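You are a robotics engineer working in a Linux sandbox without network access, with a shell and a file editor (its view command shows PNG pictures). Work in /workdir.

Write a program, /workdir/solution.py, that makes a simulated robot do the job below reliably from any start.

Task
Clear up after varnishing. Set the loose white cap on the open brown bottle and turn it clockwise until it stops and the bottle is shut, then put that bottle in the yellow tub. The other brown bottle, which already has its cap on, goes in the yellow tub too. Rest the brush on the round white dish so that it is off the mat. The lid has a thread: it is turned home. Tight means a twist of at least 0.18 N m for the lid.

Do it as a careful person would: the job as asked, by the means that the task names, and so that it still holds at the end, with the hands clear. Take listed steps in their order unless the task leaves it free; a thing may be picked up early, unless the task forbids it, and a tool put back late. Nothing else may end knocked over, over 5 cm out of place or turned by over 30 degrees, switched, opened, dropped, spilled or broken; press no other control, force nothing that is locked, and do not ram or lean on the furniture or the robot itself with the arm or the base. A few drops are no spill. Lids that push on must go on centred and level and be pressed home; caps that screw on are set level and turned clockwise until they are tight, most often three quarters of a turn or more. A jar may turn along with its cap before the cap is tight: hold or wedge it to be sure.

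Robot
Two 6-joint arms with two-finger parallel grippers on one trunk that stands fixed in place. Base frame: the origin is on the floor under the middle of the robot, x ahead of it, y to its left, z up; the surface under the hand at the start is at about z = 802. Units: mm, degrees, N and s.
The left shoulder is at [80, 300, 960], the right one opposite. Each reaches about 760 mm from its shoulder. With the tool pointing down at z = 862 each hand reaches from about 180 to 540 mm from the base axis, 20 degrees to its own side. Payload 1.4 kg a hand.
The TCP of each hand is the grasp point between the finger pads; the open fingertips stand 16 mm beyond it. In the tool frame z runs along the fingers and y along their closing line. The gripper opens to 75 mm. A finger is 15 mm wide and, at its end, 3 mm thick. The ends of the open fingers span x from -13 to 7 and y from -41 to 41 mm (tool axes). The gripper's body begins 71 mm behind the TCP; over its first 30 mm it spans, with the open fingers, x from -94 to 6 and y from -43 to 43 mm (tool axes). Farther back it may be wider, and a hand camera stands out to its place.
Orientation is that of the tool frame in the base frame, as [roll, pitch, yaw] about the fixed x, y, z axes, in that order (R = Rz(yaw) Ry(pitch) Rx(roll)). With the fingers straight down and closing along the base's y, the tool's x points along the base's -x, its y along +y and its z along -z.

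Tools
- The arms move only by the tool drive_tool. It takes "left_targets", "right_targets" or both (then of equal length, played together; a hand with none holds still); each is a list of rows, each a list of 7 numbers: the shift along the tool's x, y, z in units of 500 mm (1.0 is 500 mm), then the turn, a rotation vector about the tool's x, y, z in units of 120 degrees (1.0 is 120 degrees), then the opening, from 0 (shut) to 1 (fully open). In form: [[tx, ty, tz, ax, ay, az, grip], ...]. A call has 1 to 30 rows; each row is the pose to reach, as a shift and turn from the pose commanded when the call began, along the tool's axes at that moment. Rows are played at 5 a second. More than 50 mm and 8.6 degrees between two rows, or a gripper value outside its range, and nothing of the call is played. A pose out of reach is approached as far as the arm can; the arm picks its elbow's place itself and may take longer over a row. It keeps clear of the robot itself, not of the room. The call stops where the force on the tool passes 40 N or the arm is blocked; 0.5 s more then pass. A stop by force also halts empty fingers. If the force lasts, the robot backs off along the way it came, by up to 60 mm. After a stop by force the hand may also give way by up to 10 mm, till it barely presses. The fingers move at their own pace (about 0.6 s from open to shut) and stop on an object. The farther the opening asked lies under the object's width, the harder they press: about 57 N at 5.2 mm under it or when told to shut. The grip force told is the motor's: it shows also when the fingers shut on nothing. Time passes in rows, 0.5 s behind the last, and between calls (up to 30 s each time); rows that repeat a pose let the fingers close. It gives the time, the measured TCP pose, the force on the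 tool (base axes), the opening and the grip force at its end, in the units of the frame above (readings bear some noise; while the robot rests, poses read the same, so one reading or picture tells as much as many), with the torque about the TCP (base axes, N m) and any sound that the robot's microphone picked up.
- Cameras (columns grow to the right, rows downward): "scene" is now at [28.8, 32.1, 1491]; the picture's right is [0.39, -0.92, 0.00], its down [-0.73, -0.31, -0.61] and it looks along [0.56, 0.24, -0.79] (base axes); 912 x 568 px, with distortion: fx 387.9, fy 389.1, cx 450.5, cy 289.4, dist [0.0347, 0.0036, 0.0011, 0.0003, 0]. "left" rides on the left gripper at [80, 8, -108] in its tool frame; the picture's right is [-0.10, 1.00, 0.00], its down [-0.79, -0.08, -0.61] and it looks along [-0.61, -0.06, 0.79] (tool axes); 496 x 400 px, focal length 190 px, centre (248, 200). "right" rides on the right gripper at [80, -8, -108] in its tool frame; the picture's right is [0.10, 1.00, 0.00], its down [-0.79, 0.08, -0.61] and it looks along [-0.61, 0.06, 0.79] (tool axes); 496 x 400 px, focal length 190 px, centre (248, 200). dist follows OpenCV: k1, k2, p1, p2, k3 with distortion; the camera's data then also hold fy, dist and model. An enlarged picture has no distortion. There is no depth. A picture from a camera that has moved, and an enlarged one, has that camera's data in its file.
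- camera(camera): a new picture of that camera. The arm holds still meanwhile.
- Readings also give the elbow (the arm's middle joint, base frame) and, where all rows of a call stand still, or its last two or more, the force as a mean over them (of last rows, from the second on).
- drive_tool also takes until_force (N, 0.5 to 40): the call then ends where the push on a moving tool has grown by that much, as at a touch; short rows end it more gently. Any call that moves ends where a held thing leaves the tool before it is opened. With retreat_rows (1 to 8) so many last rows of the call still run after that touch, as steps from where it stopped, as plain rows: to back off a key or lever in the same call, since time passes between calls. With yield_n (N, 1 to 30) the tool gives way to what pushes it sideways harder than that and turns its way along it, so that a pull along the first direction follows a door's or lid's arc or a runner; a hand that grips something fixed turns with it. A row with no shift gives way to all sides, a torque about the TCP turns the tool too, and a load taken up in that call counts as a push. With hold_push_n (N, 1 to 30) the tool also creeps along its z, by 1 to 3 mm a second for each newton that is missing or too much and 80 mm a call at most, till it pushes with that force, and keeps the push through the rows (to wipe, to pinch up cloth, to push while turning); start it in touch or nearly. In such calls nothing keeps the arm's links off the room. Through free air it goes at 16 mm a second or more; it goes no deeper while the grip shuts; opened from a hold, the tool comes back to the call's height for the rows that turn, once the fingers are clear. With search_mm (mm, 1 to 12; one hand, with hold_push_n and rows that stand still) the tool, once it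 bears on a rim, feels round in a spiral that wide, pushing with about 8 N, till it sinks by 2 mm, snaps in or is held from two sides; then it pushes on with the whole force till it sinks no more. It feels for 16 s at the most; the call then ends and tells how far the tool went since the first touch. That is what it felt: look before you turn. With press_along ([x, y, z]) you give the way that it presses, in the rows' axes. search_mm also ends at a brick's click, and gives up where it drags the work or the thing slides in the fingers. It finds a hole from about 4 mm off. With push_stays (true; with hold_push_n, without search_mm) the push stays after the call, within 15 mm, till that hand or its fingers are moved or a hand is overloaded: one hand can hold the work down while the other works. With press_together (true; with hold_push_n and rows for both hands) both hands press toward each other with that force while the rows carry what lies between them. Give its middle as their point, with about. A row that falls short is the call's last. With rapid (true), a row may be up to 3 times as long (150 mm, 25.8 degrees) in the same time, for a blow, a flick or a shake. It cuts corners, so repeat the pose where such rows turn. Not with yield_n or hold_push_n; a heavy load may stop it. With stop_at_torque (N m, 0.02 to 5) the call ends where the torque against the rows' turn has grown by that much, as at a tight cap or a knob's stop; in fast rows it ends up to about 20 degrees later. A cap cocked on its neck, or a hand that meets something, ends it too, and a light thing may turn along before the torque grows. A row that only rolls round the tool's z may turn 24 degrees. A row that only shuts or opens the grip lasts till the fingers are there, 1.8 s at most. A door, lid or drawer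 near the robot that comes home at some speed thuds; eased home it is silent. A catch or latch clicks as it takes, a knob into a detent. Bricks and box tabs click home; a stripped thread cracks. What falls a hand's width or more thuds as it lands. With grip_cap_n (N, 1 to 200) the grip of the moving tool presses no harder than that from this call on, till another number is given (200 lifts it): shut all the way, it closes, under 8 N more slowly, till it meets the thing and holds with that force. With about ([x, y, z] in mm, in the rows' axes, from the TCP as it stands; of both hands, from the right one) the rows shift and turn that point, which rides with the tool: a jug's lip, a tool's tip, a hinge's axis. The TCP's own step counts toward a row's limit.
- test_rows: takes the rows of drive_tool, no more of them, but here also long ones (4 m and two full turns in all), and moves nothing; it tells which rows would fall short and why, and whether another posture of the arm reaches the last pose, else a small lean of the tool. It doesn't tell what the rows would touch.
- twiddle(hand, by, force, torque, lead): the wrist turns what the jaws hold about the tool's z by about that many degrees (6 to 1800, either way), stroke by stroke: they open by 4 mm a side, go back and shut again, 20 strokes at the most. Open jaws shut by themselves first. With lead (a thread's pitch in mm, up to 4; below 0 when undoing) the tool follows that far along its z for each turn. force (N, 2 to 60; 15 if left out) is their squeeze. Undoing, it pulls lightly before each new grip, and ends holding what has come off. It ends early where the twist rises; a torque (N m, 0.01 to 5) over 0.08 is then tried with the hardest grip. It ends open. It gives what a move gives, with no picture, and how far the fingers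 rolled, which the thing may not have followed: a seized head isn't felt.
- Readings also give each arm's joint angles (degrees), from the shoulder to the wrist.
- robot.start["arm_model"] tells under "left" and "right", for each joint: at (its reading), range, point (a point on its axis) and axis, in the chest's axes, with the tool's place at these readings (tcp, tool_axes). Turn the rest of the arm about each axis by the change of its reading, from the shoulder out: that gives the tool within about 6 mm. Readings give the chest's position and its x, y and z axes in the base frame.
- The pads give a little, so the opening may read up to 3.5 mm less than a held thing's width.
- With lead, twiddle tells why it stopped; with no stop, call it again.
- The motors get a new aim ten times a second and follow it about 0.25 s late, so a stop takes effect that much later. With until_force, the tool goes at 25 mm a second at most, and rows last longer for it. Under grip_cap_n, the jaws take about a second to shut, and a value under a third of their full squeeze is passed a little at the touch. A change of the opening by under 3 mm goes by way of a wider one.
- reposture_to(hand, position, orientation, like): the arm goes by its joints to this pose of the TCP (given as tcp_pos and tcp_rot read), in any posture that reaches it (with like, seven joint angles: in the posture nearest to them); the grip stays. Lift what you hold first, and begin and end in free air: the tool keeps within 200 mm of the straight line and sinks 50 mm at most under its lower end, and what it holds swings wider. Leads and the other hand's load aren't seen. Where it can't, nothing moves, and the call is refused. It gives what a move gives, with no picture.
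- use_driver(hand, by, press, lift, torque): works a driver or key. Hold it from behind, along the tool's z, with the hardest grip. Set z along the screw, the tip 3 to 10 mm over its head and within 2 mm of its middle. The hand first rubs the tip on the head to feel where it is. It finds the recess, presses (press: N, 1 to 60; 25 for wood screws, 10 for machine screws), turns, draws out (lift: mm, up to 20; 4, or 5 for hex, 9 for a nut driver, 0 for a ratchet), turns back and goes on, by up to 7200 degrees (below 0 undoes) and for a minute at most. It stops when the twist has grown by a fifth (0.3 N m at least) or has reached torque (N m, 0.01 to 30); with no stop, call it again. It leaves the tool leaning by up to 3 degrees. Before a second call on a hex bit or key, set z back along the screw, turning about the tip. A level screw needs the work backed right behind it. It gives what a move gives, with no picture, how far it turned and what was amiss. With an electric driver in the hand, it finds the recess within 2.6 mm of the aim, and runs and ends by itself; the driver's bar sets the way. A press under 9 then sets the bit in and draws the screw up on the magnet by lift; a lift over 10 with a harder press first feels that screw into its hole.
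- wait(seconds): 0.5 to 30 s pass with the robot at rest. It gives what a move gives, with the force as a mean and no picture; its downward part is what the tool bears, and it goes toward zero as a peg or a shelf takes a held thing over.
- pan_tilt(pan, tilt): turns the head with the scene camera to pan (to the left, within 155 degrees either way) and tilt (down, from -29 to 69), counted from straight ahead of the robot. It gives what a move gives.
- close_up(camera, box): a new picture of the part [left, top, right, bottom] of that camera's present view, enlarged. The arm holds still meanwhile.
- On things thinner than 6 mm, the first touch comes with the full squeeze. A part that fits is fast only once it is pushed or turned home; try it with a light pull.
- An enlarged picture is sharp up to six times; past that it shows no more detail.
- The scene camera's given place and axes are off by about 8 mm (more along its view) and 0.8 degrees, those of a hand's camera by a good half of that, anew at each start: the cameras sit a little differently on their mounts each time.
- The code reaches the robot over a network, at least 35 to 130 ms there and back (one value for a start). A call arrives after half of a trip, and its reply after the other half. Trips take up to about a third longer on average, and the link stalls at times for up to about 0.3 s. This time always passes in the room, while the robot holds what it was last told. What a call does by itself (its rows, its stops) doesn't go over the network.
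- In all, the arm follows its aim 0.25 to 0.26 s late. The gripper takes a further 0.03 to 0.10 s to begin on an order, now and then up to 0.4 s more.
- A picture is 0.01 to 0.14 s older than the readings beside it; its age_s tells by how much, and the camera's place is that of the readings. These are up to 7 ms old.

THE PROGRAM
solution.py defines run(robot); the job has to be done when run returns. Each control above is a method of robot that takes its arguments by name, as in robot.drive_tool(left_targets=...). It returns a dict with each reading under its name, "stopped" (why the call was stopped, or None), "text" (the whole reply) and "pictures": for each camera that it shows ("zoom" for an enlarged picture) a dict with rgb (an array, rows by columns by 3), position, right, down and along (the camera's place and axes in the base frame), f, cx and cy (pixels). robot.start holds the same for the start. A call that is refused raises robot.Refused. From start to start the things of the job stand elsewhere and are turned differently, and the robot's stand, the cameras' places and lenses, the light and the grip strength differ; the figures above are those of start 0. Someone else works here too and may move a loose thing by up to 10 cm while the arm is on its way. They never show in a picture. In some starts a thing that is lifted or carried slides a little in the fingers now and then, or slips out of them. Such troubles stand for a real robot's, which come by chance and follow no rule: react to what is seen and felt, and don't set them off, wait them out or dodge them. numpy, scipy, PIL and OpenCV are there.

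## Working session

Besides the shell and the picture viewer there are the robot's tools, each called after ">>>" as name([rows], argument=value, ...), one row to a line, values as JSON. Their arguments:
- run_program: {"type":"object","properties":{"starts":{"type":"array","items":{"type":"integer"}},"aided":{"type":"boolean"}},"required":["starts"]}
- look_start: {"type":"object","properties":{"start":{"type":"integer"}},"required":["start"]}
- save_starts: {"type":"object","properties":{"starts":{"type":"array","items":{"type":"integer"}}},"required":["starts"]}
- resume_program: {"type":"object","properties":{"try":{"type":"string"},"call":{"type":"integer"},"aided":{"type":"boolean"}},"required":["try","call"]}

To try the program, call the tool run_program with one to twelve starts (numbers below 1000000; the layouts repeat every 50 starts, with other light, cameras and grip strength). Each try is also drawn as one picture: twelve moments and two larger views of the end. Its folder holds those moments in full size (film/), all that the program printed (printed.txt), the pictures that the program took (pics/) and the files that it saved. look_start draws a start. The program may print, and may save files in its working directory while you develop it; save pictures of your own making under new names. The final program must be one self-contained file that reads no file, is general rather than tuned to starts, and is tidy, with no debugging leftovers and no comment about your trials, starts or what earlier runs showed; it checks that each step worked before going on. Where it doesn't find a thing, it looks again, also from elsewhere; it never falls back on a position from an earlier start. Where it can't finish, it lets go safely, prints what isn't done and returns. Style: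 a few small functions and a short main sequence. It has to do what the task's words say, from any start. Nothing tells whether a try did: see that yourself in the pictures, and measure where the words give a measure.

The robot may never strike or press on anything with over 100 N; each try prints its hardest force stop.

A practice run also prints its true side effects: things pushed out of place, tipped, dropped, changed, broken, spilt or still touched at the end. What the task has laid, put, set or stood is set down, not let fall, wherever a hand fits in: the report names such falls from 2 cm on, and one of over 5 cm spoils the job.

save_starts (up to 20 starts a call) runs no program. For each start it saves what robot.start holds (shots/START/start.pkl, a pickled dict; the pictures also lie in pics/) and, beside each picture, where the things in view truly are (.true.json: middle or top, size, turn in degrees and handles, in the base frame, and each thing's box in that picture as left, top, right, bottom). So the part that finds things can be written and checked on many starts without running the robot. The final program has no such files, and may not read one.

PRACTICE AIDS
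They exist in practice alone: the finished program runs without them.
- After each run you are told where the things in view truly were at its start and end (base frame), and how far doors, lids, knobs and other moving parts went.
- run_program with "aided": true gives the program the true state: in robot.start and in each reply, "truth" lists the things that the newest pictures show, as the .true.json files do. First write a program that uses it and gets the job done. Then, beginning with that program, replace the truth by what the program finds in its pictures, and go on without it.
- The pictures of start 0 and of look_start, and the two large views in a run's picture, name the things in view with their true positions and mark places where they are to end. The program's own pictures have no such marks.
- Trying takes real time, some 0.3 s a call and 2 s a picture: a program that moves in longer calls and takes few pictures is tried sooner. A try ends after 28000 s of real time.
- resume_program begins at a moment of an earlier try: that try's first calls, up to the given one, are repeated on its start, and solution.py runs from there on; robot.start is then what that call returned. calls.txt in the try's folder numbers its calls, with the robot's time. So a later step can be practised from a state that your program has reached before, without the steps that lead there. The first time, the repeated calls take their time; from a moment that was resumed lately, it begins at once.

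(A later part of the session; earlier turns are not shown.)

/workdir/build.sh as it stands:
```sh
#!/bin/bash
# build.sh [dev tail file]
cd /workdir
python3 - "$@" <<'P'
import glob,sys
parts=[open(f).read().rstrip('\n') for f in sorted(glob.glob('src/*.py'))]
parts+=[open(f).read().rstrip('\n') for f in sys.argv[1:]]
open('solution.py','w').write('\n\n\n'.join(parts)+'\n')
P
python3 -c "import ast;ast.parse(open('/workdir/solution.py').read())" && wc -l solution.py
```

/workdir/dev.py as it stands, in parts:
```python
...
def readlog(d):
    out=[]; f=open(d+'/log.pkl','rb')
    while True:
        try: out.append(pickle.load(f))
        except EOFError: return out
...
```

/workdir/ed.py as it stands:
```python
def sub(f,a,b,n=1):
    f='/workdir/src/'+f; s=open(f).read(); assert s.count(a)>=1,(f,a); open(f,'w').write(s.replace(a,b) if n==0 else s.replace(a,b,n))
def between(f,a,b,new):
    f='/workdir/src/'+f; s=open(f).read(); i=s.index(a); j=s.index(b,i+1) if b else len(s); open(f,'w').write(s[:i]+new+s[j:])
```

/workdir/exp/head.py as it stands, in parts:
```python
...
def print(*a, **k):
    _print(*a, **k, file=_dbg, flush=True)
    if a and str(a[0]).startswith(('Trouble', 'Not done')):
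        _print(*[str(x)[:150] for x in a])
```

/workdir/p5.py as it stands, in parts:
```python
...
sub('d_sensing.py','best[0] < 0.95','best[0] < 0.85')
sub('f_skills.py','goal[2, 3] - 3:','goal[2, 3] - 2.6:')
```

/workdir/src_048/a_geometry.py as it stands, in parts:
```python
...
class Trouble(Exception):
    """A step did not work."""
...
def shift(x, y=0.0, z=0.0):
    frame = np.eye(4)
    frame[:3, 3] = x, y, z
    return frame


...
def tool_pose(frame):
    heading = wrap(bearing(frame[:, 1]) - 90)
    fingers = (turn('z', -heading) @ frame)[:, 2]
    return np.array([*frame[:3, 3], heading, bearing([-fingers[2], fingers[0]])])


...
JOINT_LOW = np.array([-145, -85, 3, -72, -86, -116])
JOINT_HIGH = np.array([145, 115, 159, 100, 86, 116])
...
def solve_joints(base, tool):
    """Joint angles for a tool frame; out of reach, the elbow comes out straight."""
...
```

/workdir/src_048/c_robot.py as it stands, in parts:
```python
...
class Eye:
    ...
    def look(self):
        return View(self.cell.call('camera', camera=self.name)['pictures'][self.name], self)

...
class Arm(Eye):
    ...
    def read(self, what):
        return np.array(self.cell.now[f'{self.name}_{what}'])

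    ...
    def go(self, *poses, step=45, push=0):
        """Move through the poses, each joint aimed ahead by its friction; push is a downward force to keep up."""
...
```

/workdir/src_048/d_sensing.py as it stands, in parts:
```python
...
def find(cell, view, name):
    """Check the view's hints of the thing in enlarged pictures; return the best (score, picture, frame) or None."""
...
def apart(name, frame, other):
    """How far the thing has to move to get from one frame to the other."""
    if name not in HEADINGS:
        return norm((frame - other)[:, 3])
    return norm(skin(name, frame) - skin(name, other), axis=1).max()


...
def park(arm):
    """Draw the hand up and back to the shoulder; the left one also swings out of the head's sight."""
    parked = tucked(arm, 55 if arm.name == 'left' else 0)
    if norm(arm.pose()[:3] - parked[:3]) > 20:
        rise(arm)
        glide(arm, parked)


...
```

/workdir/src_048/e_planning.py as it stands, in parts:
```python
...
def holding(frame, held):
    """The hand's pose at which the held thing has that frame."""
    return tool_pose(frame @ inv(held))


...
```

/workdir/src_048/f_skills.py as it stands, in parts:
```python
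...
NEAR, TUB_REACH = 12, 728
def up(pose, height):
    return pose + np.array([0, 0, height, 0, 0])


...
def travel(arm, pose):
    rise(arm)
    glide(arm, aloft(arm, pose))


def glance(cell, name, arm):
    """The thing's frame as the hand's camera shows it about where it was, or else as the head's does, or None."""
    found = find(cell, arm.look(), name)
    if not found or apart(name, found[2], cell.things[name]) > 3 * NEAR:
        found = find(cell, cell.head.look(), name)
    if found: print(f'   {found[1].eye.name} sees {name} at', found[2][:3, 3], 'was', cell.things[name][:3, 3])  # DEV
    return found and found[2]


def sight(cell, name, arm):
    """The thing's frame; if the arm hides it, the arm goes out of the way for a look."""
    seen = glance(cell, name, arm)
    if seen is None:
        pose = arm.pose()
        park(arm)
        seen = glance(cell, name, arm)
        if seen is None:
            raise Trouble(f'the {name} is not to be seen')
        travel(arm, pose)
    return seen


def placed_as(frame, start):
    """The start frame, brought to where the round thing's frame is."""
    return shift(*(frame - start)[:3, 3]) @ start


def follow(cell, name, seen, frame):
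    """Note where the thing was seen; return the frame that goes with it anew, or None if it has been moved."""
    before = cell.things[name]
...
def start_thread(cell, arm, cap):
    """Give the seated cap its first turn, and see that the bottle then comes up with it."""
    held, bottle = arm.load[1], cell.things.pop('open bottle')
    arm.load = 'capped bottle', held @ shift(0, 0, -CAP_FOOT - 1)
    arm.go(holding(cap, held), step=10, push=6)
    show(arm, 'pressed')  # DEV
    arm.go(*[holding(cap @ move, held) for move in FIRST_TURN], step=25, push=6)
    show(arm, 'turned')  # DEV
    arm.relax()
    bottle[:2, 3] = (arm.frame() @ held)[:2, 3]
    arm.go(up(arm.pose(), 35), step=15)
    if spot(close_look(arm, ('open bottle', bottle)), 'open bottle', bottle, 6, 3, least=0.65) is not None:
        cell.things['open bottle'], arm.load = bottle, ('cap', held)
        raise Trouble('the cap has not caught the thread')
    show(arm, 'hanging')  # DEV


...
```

```bash
cd /workdir && cat > t71.py <<'E'
exec(open('off.py').read())
import re
# rises (vertical moves) that went astray sideways, or ended at a joint limit
for d in sorted(glob.glob('runs/03[6-9]_*')+glob.glob('runs/04[0-9]_*')+glob.glob('runs/05*')):
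    try: L=dev.readlog(d)
    except Exception: continue
    for i in range(1,len(L)-1):
        n,name,kw,r,t0=L[i]; t1=L[i+1][4]
        if name!='drive_tool' or not t0: continue
        s='right' if 'right_targets' in kw else 'left'
        a,b=t0['arms'][s][0],t1['arms'][s][0]
        q=solve_joints(shift(60,300 if s=='left' else -300,960),b)
        fr=shift(*r[s+'_tcp_pos']); fr[:3,:3]=Rotation.from_euler('xyz',r[s+'_tcp_rot'],degrees=True).as_matrix()
        q=solve_joints(shift(60,300 if s=='left' else -300,960),fr)
        room=np.minimum(q-JOINT_LOW,JOINT_HIGH-q)
        if room.min()<1.0 and len(kw[s+'_targets'])>4: print(d[5:],n,s,room.argmin(),tool_pose(a).round(),tool_pose(b).round(),(t0['arms'][s][1] or [None])[0])
E
python3 t71.py | cut -c1-200
```

```text
036_start27 124 right 3 [ 377. -215.  993.  -26.   -0.] [ 378. -213.  993.   30.   -1.] None
037_start100 115 right 3 [ 378. -219.  988.  -26.    0.] [ 380. -215.  991.   30.   -0.] None
037_start105 125 right 3 [ 378. -216.  993.  -26.   -0.] [ 377. -214.  995.   30.   -0.] None
039_start114 86 right 3 [ 471. -213.  922.  -75.   38.] [ 494. -204.  985.  -75.   38.] capped bottle
039_start116 99 right 3 [ 378. -214.  994.   15.   42.] [ 377. -214.  992.   30.   -0.] None
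039_start116 115 right 3 [ 379. -215.  988.  -26.    0.] [ 382. -211.  991.   30.   -0.] None
039_start120 89 right 3 [ 498. -400.  921.  -90.   32.] [ 519. -403.  985.  -90.   32.] capped bottle
042_start124 140 right 3 [ 379. -215.  992.  -26.   -0.] [ 381. -212.  993.   30.   -0.] None
049_start164 168 right 3 [ 522. -219.  888.  -90.   20.] [ 544. -214.  920.  -90.   19.] capped bottle
049_start164 171 right 3 [ 544. -214.  920.  -90.   19.] [ 603. -202.  978.  -90.   16.] capped bottle
049_start165 132 right 3 [ 376. -217.  992.  -26.   -1.] [ 378. -215.  993.   30.   -0.] None
049_start166 121 right 3 [ 377. -216.  990.  -26.    0.] [ 380. -215.  991.   30.   -0.] None
```

```bash
cd /workdir && python3 - <<'E'
from ed import sub, between
between('f_skills.py', "def glance(cell, name, arm):", "def placed_as(", '''def sight(cell, name, arm):
    """The thing's frame as the hand's camera shows it about where it was, or else as the head's does.

    If the arm hides it, the arm goes out of the way for a look.
    """
    found = find(cell, arm.look(), name)
    if not found or apart(name, found[2], cell.things[name]) > 3 * NEAR:
        found = find(cell, cell.head.look(), name)
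    if not found:
        pose = arm.pose()
        park(arm)
        found = find(cell, cell.head.look(), name) or find(cell, arm.look(), name)
        if not found:
            raise Trouble(f'the {name} is not to be seen')
        travel(arm, pose)
    print(f'   {found[1].eye.name} sees {name} at', found[2][:3, 3], 'was', cell.things[name][:3, 3])  # DEV
    return found[2]


''')
sub('f_skills.py', "    arm.go(up(arm.pose(), 35), step=15)\n", "    arm.go(up(arm.pose(), 12), step=15)\n    arm.go(up(holding(cap, held), 35), step=35)\n")
E
grep -n "glance" src/*.py; ./build.sh exp/head.py
```

```text
1610 solution.py
```

>>> run_program(starts=[164,161,169,170,171,172,173,174,175,176,177,178], aided=true)

```text
start 164: the program ran to its end; ended at 446 s after 272 calls; force stops 0; side effects: none; picture: runs/050_start164/film.png
truly, at the start (base frame, mm): varnish bottle middle [471.0, -218.0, 839.0], turned 118.0 degrees; yellow parts tub middle [725.0, -19.0, 829.0], turned -91.0 degrees; varnish bottle middle [460.0, 0.0, 835.0], turned -90.0 degrees; glue brush middle [389.0, 169.0, 808.0], turned 171.0 degrees; glue dish middle [573.0, 347.0, 816.0], turned 164.0 degrees; lid middle [460.0, 0.0, 867.0], turned -90.0 degrees; long spacer block middle [620.0, -336.0, 825.0], turned -90.0 degrees; lid middle [580.0, -240.0, 807.0], turned -90.0 degrees
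truly, at the end (base frame, mm): varnish bottle middle [704.0, -49.0, 843.0], turned 158.0 degrees; yellow parts tub middle [725.0, -19.0, 829.0], turned -91.0 degrees; varnish bottle middle [709.0, 15.0, 839.0], turned -119.0 degrees; glue brush middle [582.0, 345.0, 836.0], turned -168.0 degrees; glue dish middle [573.0, 347.0, 816.0], turned 164.0 degrees; long spacer block middle [620.0, -336.0, 825.0], turned -90.0 degrees

start 161: the program ran to its end; ended at 449 s after 273 calls; force stops 0; side effects: none; picture: runs/050_start161/film.png
truly, at the start (base frame, mm): varnish bottle middle [449.0, -213.0, 839.0], turned 173.0 degrees; yellow parts tub middle [714.0, -24.0, 829.0], turned -81.0 degrees; varnish bottle middle [510.0, 22.0, 835.0], turned -90.0 degrees; glue brush middle [470.0, 239.0, 808.0], turned 9.0 degrees; glue dish middle [621.0, 292.0, 816.0], turned 159.0 degrees; lid middle [630.0, -218.0, 807.0], turned -90.0 degrees; long spacer block middle [670.0, -386.0, 825.0], turned -90.0 degrees; lid middle [510.0, 22.0, 867.0], turned -90.0 degrees
truly, at the end (base frame, mm): varnish bottle middle [697.0, -60.0, 843.0], turned -169.0 degrees; yellow parts tub middle [714.0, -24.0, 829.0], turned -81.0 degrees; varnish bottle middle [690.0, 7.0, 839.0], turned -66.0 degrees; glue brush middle [606.0, 284.0, 835.0], turned 14.0 degrees; glue dish middle [621.0, 292.0, 816.0], turned 159.0 degrees

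start 169: the program ran to its end; ended at 425 s after 261 calls; force stops 0; side effects: none; picture: runs/050_start169/film.png
truly, at the start (base frame, mm): varnish bottle middle [457.0, -78.0, 839.0], turned 8.0 degrees; yellow parts tub middle [730.0, 20.0, 829.0], turned 125.0 degrees; varnish bottle middle [467.0, 80.0, 835.0], turned -90.0 degrees; glue brush middle [410.0, 225.0, 808.0], turned -162.0 degrees; glue dish middle [678.0, 275.0, 816.0], turned 89.0 degrees; long spacer block middle [520.0, -436.0, 825.0], turned -90.0 degrees; lid middle [467.0, 80.0, 867.0], turned -90.0 degrees; lid middle [587.0, -160.0, 807.0], turned -90.0 degrees; taped riser block middle [552.0, 662.0, 881.0], turned -90.0 degrees
truly, at the end (base frame, mm): varnish bottle middle [732.0, -17.0, 843.0], turned -11.0 degrees; yellow parts tub middle [728.0, 19.0, 829.0], turned 124.0 degrees; varnish bottle middle [695.0, 40.0, 839.0], turned -131.0 degrees; glue brush middle [682.0, 276.0, 836.0], turned -179.0 degrees; glue dish middle [678.0, 275.0, 816.0], turned 89.0 degrees; long spacer block middle [520.0, -436.0, 825.0], turned -90.0 degrees

start 170: the program ran to its end; ended at 408 s after 267 calls; force stops 0; side effects: none; picture: runs/050_start170/film.png
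truly, at the start (base frame, mm): varnish bottle middle [476.0, -404.0, 839.0], turned -83.0 degrees; yellow parts tub middle [698.0, -150.0, 829.0], turned 113.0 degrees; varnish bottle middle [460.0, -127.0, 835.0], turned -90.0 degrees; glue brush middle [446.0, 26.0, 808.0], turned -61.0 degrees; glue dish middle [561.0, 209.0, 816.0], turned -14.0 degrees; taped riser block middle [652.0, 562.0, 881.0], turned -90.0 degrees; long spacer block middle [620.0, -536.0, 825.0], turned -90.0 degrees; short stop block middle [635.0, 638.0, 980.0], turned -110.0 degrees; lid middle [460.0, -127.0, 867.0], turned -90.0 degrees; lid middle [580.0, -367.0, 807.0], turned -90.0 degrees
truly, at the end (base frame, mm): varnish bottle middle [667.0, -124.0, 843.0], turned -12.0 degrees; yellow parts tub middle [698.0, -150.0, 829.0], turned 113.0 degrees; varnish bottle middle [692.0, -185.0, 839.0], turned -52.0 degrees; glue brush middle [549.0, 213.0, 835.0], turned -14.0 degrees; glue dish middle [561.0, 209.0, 816.0], turned -14.0 degrees

start 171: the program ran to its end; ended at 414 s after 250 calls; force stops 0; side effects: none; picture: runs/050_start171/film.png
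truly, at the start (base frame, mm): varnish bottle middle [415.0, -252.0, 839.0], turned -71.0 degrees; yellow parts tub middle [608.0, 13.0, 829.0], turned 39.0 degrees; varnish bottle middle [372.0, 30.0, 835.0], turned -90.0 degrees; glue brush middle [374.0, 195.0, 808.0], turned 81.0 degrees; glue dish middle [585.0, 291.0, 816.0], turned -74.0 degrees; lid middle [492.0, -210.0, 807.0], turned -90.0 degrees; lid middle [372.0, 30.0, 867.0], turned -90.0 degrees; long spacer block middle [620.0, -486.0, 825.0], turned -90.0 degrees; taped riser block middle [652.0, 612.0, 881.0], turned -90.0 degrees
truly, at the end (base frame, mm): varnish bottle middle [585.0, -20.0, 843.0], turned -86.0 degrees; yellow parts tub middle [608.0, 13.0, 829.0], turned 39.0 degrees; varnish bottle middle [620.0, 46.0, 839.0], turned -23.0 degrees; glue brush middle [595.0, 289.0, 835.0], turned -179.0 degrees; glue dish middle [585.0, 291.0, 816.0], turned -74.0 degrees; lid middle [585.0, -20.0, 879.0], turned 11.0 degrees

start 172: the program ran to its end; ended at 416 s after 265 calls; force stops 0; side effects: none; picture: runs/050_start172/film.png
truly, at the start (base frame, mm): varnish bottle middle [405.0, -76.0, 839.0], turned 68.0 degrees; yellow parts tub middle [673.0, -86.0, 829.0], turned -123.0 degrees; varnish bottle middle [410.0, -11.0, 835.0], turned -90.0 degrees; glue brush middle [374.0, 165.0, 808.0], turned -121.0 degrees; glue dish middle [568.0, 227.0, 816.0], turned 8.0 degrees; lid middle [530.0, -251.0, 807.0], turned -90.0 degrees; long spacer block middle [570.0, -486.0, 825.0], turned -90.0 degrees; lid middle [410.0, -11.0, 867.0], turned -90.0 degrees; taped riser block middle [602.0, 612.0, 881.0], turned -90.0 degrees; short stop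 block middle [585.0, 688.0, 980.0], turned -110.0 degrees
truly, at the end (base frame, mm): varnish bottle middle [662.0, -125.0, 843.0], turned 25.0 degrees; yellow parts tub middle [673.0, -86.0, 829.0], turned -123.0 degrees; varnish bottle middle [677.0, -47.0, 839.0], turned -94.0 degrees; glue brush middle [577.0, 222.0, 836.0], turned 166.0 degrees; glue dish middle [568.0, 227.0, 816.0], turned 8.0 degrees; long spacer block middle [570.0, -486.0, 825.0], turned -90.0 degrees

start 173: the program ran to its end; ended at 422 s after 258 calls; force stops 0; side effects: none; picture: runs/050_start173/film.png
truly, at the start (base frame, mm): varnish bottle middle [347.0, -121.0, 839.0], turned -7.0 degrees; yellow parts tub middle [644.0, -135.0, 829.0], turned 110.0 degrees; varnish bottle middle [417.0, -20.0, 835.0], turned -90.0 degrees; glue brush middle [356.0, 142.0, 808.0], turned 94.0 degrees; glue dish middle [612.0, 231.0, 816.0], turned -90.0 degrees; lid middle [537.0, -260.0, 807.0], turned -90.0 degrees; lid middle [417.0, -20.0, 867.0], turned -90.0 degrees; long spacer block middle [620.0, -536.0, 825.0], turned -90.0 degrees; taped riser block middle [652.0, 562.0, 881.0], turned -90.0 degrees
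truly, at the end (base frame, mm): varnish bottle middle [632.0, -173.0, 843.0], turned -53.0 degrees; yellow parts tub middle [644.0, -135.0, 829.0], turned 110.0 degrees; varnish bottle middle [642.0, -101.0, 839.0], turned -159.0 degrees; glue brush middle [621.0, 232.0, 836.0], turned 179.0 degrees; glue dish middle [612.0, 231.0, 816.0], turned -90.0 degrees; lid middle [632.0, -173.0, 879.0], turned 39.0 degrees

start 174: the program ran to its end; ended at 405 s after 257 calls; force stops 0; side effects: none; picture: runs/050_start174/film.png
truly, at the start (base frame, mm): varnish bottle middle [397.0, -290.0, 839.0], turned -152.0 degrees; yellow parts tub middle [637.0, -196.0, 829.0], turned -79.0 degrees; varnish bottle middle [410.0, -140.0, 835.0], turned -90.0 degrees; glue brush middle [349.0, 68.0, 808.0], turned -121.0 degrees; glue dish middle [520.0, 90.0, 816.0], turned -90.0 degrees; lid middle [410.0, -140.0, 867.0], turned -90.0 degrees; long spacer block middle [570.0, -486.0, 825.0], turned -90.0 degrees; taped riser block middle [602.0, 612.0, 881.0], turned -90.0 degrees
truly, at the end (base frame, mm): varnish bottle middle [609.0, -169.0, 843.0], turned -103.0 degrees; yellow parts tub middle [637.0, -196.0, 829.0], turned -79.0 degrees; varnish bottle middle [622.0, -233.0, 839.0], turned -138.0 degrees; glue brush middle [526.0, 95.0, 836.0], turned -136.0 degrees; glue dish middle [520.0, 90.0, 816.0], turned -90.0 degrees; lid middle [622.0, -233.0, 871.0], turned -138.0 degrees; lid middle [609.0, -169.0, 879.0], turned 63.0 degrees; long spacer block middle [570.0, -486.0, 825.0], turned -90.0 degrees

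start 175: the program ran to its end; ended at 406 s after 261 calls; force stops 0; side effects: none; picture: runs/050_start175/film.png
truly, at the start (base frame, mm): varnish bottle middle [427.0, -125.0, 839.0], turned -57.0 degrees; yellow parts tub middle [736.0, -61.0, 829.0], turned 102.0 degrees; varnish bottle middle [468.0, -20.0, 835.0], turned -90.0 degrees; glue brush middle [508.0, 100.0, 808.0], turned -90.0 degrees; glue dish middle [521.0, 302.0, 816.0], turned -79.0 degrees; lid middle [588.0, -260.0, 807.0], turned -90.0 degrees; long spacer block middle [520.0, -536.0, 825.0], turned -90.0 degrees; lid middle [468.0, -20.0, 867.0], turned -90.0 degrees; taped riser block middle [552.0, 562.0, 881.0], turned -90.0 degrees
truly, at the end (base frame, mm): varnish bottle middle [724.0, -96.0, 843.0], turned -82.0 degrees; yellow parts tub middle [736.0, -61.0, 829.0], turned 102.0 degrees; varnish bottle middle [712.0, -30.0, 839.0], turned -79.0 degrees; glue brush middle [511.0, 301.0, 835.0], turned 16.0 degrees; glue dish middle [521.0, 302.0, 816.0], turned -79.0 degrees; short stop block middle [535.0, 638.0, 980.0], turned -110.0 degrees; long spacer block middle [520.0, -536.0, 825.0], turned -90.0 degrees; taped riser block middle [552.0, 562.0, 881.0], turned -90.0 degrees

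start 176: the program ran to its end; ended at 465 s after 313 calls; force stops 0; side effects: none; picture: runs/050_start176/film.png
truly, at the start (base frame, mm): varnish bottle middle [519.0, -297.0, 839.0], turned 36.0 degrees; yellow parts tub middle [683.0, -225.0, 829.0], turned -30.0 degrees; varnish bottle middle [460.0, -158.0, 835.0], turned -90.0 degrees; glue brush middle [492.0, -10.0, 808.0], turned 94.0 degrees; glue dish middle [570.0, 72.0, 816.0], turned -90.0 degrees; lid middle [580.0, -398.0, 807.0], turned -90.0 degrees; long spacer block middle [620.0, -486.0, 825.0], turned -90.0 degrees; taped riser block middle [652.0, 612.0, 881.0], turned -90.0 degrees
truly, at the end (base frame, mm): varnish bottle middle [654.0, -197.0, 843.0], turned 26.0 degrees; yellow parts tub middle [683.0, -225.0, 829.0], turned -30.0 degrees; varnish bottle middle [699.0, -254.0, 839.0], turned -45.0 degrees; glue brush middle [558.0, 64.0, 835.0], turned 32.0 degrees; glue dish middle [570.0, 72.0, 816.0], turned -90.0 degrees; lid middle [654.0, -197.0, 879.0], turned 6.0 degrees

start 177: the program ran to its end; ended at 438 s after 279 calls; force stops 0; side effects: none; picture: runs/050_start177/film.png
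truly, at the start (base frame, mm): varnish bottle middle [337.0, -92.0, 839.0], turned -131.0 degrees; yellow parts tub middle [597.0, -12.0, 829.0], turned 132.0 degrees; varnish bottle middle [410.0, 74.0, 835.0], turned -90.0 degrees; glue brush middle [349.0, 285.0, 808.0], turned 111.0 degrees; glue dish middle [578.0, 242.0, 816.0], turned 171.0 degrees; lid middle [530.0, -166.0, 807.0], turned -90.0 degrees; lid middle [410.0, 74.0, 867.0], turned -90.0 degrees; long spacer block middle [570.0, -486.0, 825.0], turned -90.0 degrees; taped riser block middle [602.0, 612.0, 881.0], turned -90.0 degrees
truly, at the end (base frame, mm): varnish bottle middle [601.0, -48.0, 843.0], turned -138.0 degrees; yellow parts tub middle [597.0, -12.0, 829.0], turned 132.0 degrees; varnish bottle middle [580.0, 24.0, 839.0], turned -122.0 degrees; glue brush middle [593.0, 242.0, 835.0], turned 179.0 degrees; glue dish middle [578.0, 242.0, 816.0], turned 171.0 degrees; long spacer block middle [570.0, -486.0, 825.0], turned -90.0 degrees

start 178: the program ran to its end; ended at 405 s after 253 calls; force stops 0; side effects: none; picture: runs/050_start178/film.png
truly, at the start (base frame, mm): varnish bottle middle [421.0, -222.0, 839.0], turned 3.0 degrees; yellow parts tub middle [650.0, -90.0, 829.0], turned 136.0 degrees; varnish bottle middle [410.0, -58.0, 835.0], turned -90.0 degrees; glue brush middle [467.0, 114.0, 808.0], turned -137.0 degrees; glue dish middle [636.0, 123.0, 816.0], turned -38.0 degrees; lid middle [530.0, -298.0, 807.0], turned -90.0 degrees; lid middle [410.0, -58.0, 867.0], turned -90.0 degrees; long spacer block middle [570.0, -536.0, 825.0], turned -90.0 degrees; taped riser block middle [602.0, 562.0, 881.0], turned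 -90.0 degrees
truly, at the end (base frame, mm): varnish bottle middle [631.0, -59.0, 843.0], turned 21.0 degrees; yellow parts tub middle [650.0, -90.0, 829.0], turned 136.0 degrees; varnish bottle middle [660.0, -124.0, 839.0], turned -148.0 degrees; glue brush middle [641.0, 123.0, 836.0], turned 165.0 degrees; glue dish middle [636.0, 123.0, 816.0], turned -38.0 degrees; long spacer block middle [570.0, -536.0, 825.0], turned -90.0 degrees
```

```bash
cd /workdir && python3 scan.py runs/050_* | grep -v SLID | cut -c1-240; grep -c 'hook failed' runs/050_*/dbg.txt | tr '\n' ' '; echo; grep -h '^turned\|^hanging' runs/050_*/dbg.txt | cut -c1-75; grep -v credit runs/050_start176/dbg.txt | grep -v '^left_\|^right_\|^chest\|^head' | cut -c1-170 | sed -n 1,60p
```

```text
runs/050_start161
runs/050_start164
  154->155 t273.1 drive_tool cap moved 7 [349.0, -167.0, 950.0]->[356.0, -169.0, 950.0] yaw 129.0->131.0 tilt 4; right hand was 15 off, now right 17 off at [ 349. -166.  965.] 
  180->181 t322.0 drive_tool cap moved 4 [703.0, -53.0, 880.0]->[704.0, -49.0, 879.0] yaw 101.0->101.0 tilt 0; right hand was 10 off, now right 10 off at [695. -46. 875.] 
runs/050_start169
runs/050_start170
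runs/050_start171
runs/050_start172
runs/050_start173
runs/050_start174
runs/050_start175
runs/050_start176
  119->120 t221.0 drive_tool cap moved 6 [396.0, -211.0, 962.0]->[396.0, -211.0, 956.0] yaw -75.0->-75.0 tilt 3; right hand was 35 off, now right 22 off at [ 382. -214.  972.] 
  175->176 t295.5 drive_tool cap moved 4 [388.0, -217.0, 949.0]->[389.0, -216.0, 945.0] yaw 66.0->66.0 tilt 3; right hand was 31 off, now right 21 off at [ 380. -218.  964.] 
  193->194 t314.7 drive_tool cap moved 7 [382.0, -218.0, 942.0]->[388.0, -217.0, 945.0] yaw 49.0->51.0 tilt 3; right hand was 21 off, now right 22 off at [ 373. -220.  961.] 
  280->281 t436.6 drive_tool brush moved 100 [491.0, -10.0, 903.0]->[557.0, 65.0, 903.0] yaw 96.0->32.0 tilt 1; right hand was 70 off, now right 83 off at [484.  27. 915.] 
runs/050_start177
runs/050_start178
runs/050_start161/dbg.txt:0 runs/050_start164/dbg.txt:0 runs/050_start169/dbg.txt:0 runs/050_start170/dbg.txt:0 runs/050_start171/dbg.txt:0 runs/050_start172/dbg.txt:0 runs/050_start173/dbg.txt:0 runs/050_start174/dbg.txt:0 runs/050_start175/dbg.txt:0 runs/050_start176/dbg.txt:1 runs/050_start177/dbg.txt:0 runs/050_start178/dbg.txt:0 
turned     t144.4 pose [ 450.25 -212.47  888.64  -44.82   38.67] lag [ 0.37
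hanging    t156.1 pose [ 450.06 -217.82  921.93   44.71   37.83] lag [-0.16
turned     t155.1 pose [ 472.78 -213.01  888.22  -74.72   38.17] lag [ 0.07
hanging    t166.7 pose [ 473.56 -212.98  922.71   14.89   37.45] lag [-0.2 
turned     t143.0 pose [458.92 -81.02 888.37 -14.77  37.84] lag [ 0.39  2.6
hanging    t154.7 pose [462.47 -83.61 921.71  74.88  37.18] lag [-0.26  0.6
turned     t153.5 pose [ 496.66 -397.39  889.4   -89.78   30.46] lag [ 0.43
hanging    t164.8 pose [ 492.91 -400.18  922.08   -0.27   29.8 ] lag [-0.16
turned     t143.7 pose [ 401.7  -259.93  888.09  -45.03    8.79] lag [-0.27
hanging    t155.0 pose [ 405.33 -260.1   925.86   45.05    9.57] lag [ 0.01
turned     t150.3 pose [399.49 -77.3  888.64 -14.4   19.18] lag [ 0.25  2.2
hanging    t161.7 pose [402.19 -79.51 923.93  74.88  19.11] lag [-0.2   0.6
turned     t160.7 pose [ 346.24 -113.17  889.27  -14.96   19.13] lag [ 0.13
hanging    t172.3 pose [ 352.25 -117.72  923.08   74.81   18.95] lag [ 0.1 
turned     t146.1 pose [ 405.34 -281.08  889.01  -74.89   20.94] lag [ 0.1 
hanging    t157.4 pose [ 405.19 -282.38  926.45   15.19   20.48] lag [-0.22
turned     t147.1 pose [ 413.28 -127.8   889.72  -14.84   31.71] lag [ 0.37
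hanging    t158.7 pose [ 416.14 -129.71  923.96   74.67   31.05] lag [-0.12
turned     t174.6 pose [ 503.09 -296.02  887.94  -74.65   30.43] lag [ 0.18
hanging    t186.3 pose [ 502.46 -303.1   923.64   14.59   30.69] lag [-0.26
turned     t159.7 pose [338.54 -85.02 889.7  -14.6   19.88] lag [ 0.24  1.9
hanging    t171.1 pose [341.31 -86.57 924.04  75.08  19.41] lag [-0.16  0.3
turned     t146.5 pose [ 419.55 -218.27  888.39  -44.74   20.7 ] lag [ 0.4 
hanging    t158.1 pose [ 419.54 -217.54  921.73   45.23   20.02] lag [-0.14
   no fingertips
[ 0.23  0.   -0.08  2.29 -0.5  -1.53  0.18 -0.    0.15  1.64 -0.92  2.79 -0.41  0.17 -0.38]
   no fingertips
[ 0.06  0.22 -0.42  3.8   1.18 -2.28  0.28 -0.03  0.21 -3.93 -2.7   7.78 -0.12 -0.2   0.32]
right limit -475.0
   stock tub moved 0.3 [ 669.96 -228.13  801.  ]
   stock dish moved 0.1 [557.85  69.45 801.  ]
   stock other bottle moved 0.1 [ 447.52 -160.71  800.98]
   stock brush moved 0.9 [478.67 -13.47 801.01]
   stock open bottle moved 0.0 [ 506.13 -300.12  800.97]
   stock cap moved 0.2 [ 566.33 -401.24  801.  ]
   unseen []
STATE stock0 after call 52
   right sees cap at [ 565.55 -405.39  798.79] was [ 566.33 -401.24  801.  ]
   low: right sees cap at [ 566.19 -405.14  799.01] was [ 565.55 -405.39  798.79]
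   settled 0 [-0.6   0.75  1.05  0.12 -0.07]
at cap     t111.6 pose [ 562.08 -405.17  818.43    0.02   30.03] lag [ 0.09  0.09  0.    0.01  0.01 -0.02] F [0.6 0.1 1.9] M [-0.01 -0.01 -0.04] gap 50.0  
lifted     t116.1 pose [ 559.61 -406.43  915.85   -0.23   29.62] lag [ 0.02 -0.53 -1.    0.38 -0.23 -0.05] F [ 0.1  0.2 -3.3] M [ 0.   -0.03 -0.03] gap 24.7  
   right sees open bottle at [ 504.47 -299.91  802.08] was [ 506.13 -300.12  800.97]
   low: right sees open bottle at [ 504.48 -301.05  802.21] was [ 504.47 -299.91  802.08]
STATE over after call 70
   load cap (array([ 0.18, -0.  ,  1.57, -3.41,  0.63, -0.02]), np.float64(0.9200069298964484))
   slid 0.50
   aim: bottle [-0.25 -0.29 -0.82]
   settled 3 [-0.99  0.31 -0.78  0.02 -0.1 ]
   level [ 2.81 -0.55 -0.77]
   levelled [ 5.17 -1.33 -1.41]
   hook failed (0, 0, 0) [ 4.72 -2.63 -1.2 ]
   load cap (array([-0.36, -0.29,  0.23, -0.09,  0.2 ,  0.01]), np.float64(0.8958333333333334))
   slid 0.51
   aim: bottle [0.74 1.43 0.59]
   settled 0 [-0.44  0.99 -0.13  0.05 -0.51]
   level [ 2.75 -0.56 -1.36]
   levelled [ 2.3  -1.09 -4.71]
   hook (0.5, 0, -1.3) [ 2.47 -1.6  -5.67]
pressed    t164.3 pose [ 502.64 -302.58  887.84   14.94   30.8 ] lag [-0.24  2.59  0.59  4.07  0.64 -0.26] F [-3.2  1.1  4. ] M [ 0.04 -0.04 -0.02] gap 24.6  
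turned     t174.6 pose [ 503.09 -296.02  887.94  -74.65   30.43] lag [ 0.18  2.12  1.25  0.47 -0.97  0.44] F [0.2 0.  8.2] M [0.05 0.13 0.1 ] gap 24.6  
hanging    t186.3 pose [ 502.46 -303.1   923.64   14.59   30.69] lag [-0.26  0.79 -0.77  0.39 -0.54 -0.7 ] F [-3.9  1.2 -1. ] M [-0.04  0.   -0.05] gap 24.6  
STATE hanging after call 100
   load capped bottle (array([-1.82,  1.09,  2.81,  1.19, -2.87, -0.16]), np.float64(0.6896551724137931))
   settled 1 [-0.31  0.11  0.72 -0.02 -0.03]
   settled 0 [-0.43  0.83  1.6  -0.33  0.01]
helper     t211.7 pose [ 376.36 -207.53  916.26  -75.33   85.01] lag [-0.35  0.98 -0.49  0.05 -0.64 -0.06] F [-2.7  3.5  1.6] M [-0.03 -0.05 -0.01] gap 74.8  
STATE both after call 114
   take [ 0.32  1.18 -3.88 -1.73  2.72  0.  ]
   settled 11 [-0.55 -0.91  0.49  0.01 -0.11]
16:0.07 32:0.05 48:0.08 64:0.06 80:0.03 96:0.08 112:0.06    take [-2.44 -1.36 -0.62  1.56  0.68 -0.  ]
   settled 11 [ 1.44 -0.77  0.75 -0.1   0.18]
16:0.07 32:0.09 48:0.10 64:0.14 78:0.08 94:0.11 110:0.27    take [-1.28  1.41 -2.65  1.59  0.26  0.  ]
   settled 11 [ 2.66 -1.07  1.61 -0.21  0.67]
16:0.38 20:0.50 24:0.83    take [2.46 3.29 2.8  2.38 0.49 0.  ]
   settled 0 [-0.4  -0.08 -0.63 -0.17 -0.21]
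   scene sees tub at [ 669.95 -228.12  801.01] was [ 669.96 -228.13  801.  ]
   low: right sees tub at [ 667.91 -230.63  800.93] was [ 669.95 -228.12  801.01]
   settled 2 [-0.72 -0.5  -1.09  0.07 -0.22]
set        t356.4 pose [ 638.21 -203.45  882.61   14.2    48.78] lag [-0.14  1.1   0.02  0.79 -0.08 -0.06] F [-5.2 -1.4  1.4] M [-0.01  0.01  0.  ] gap 24.4  
   stock tub moved 3.7 [ 670.03 -228.17  800.94]
   stock dish moved 0.0 [557.85  69.44 801.  ]
   stock other bottle moved 0.0 [ 447.53 -160.7   800.96]
   stock brush moved 0.4 [478.38 -13.63 801.02]
```

```bash
cd /workdir && cat final.sh && ./final.sh && wc -l solution.py && grep -n "DEV\|dev\.\|open(" solution.py; md5sum solution.py
```

```text
#!/bin/bash
cd /workdir && ./build.sh >/dev/null && grep -v '# DEV$' solution.py > s.tmp && mv s.tmp solution.py && python3 lint.py solution.py
1534 lines; 163 functions; longest (29, 'find_edges')
unused top []
1533 solution.py
af7c294d1c29c570c11b6c075d85e212  solution.py
```

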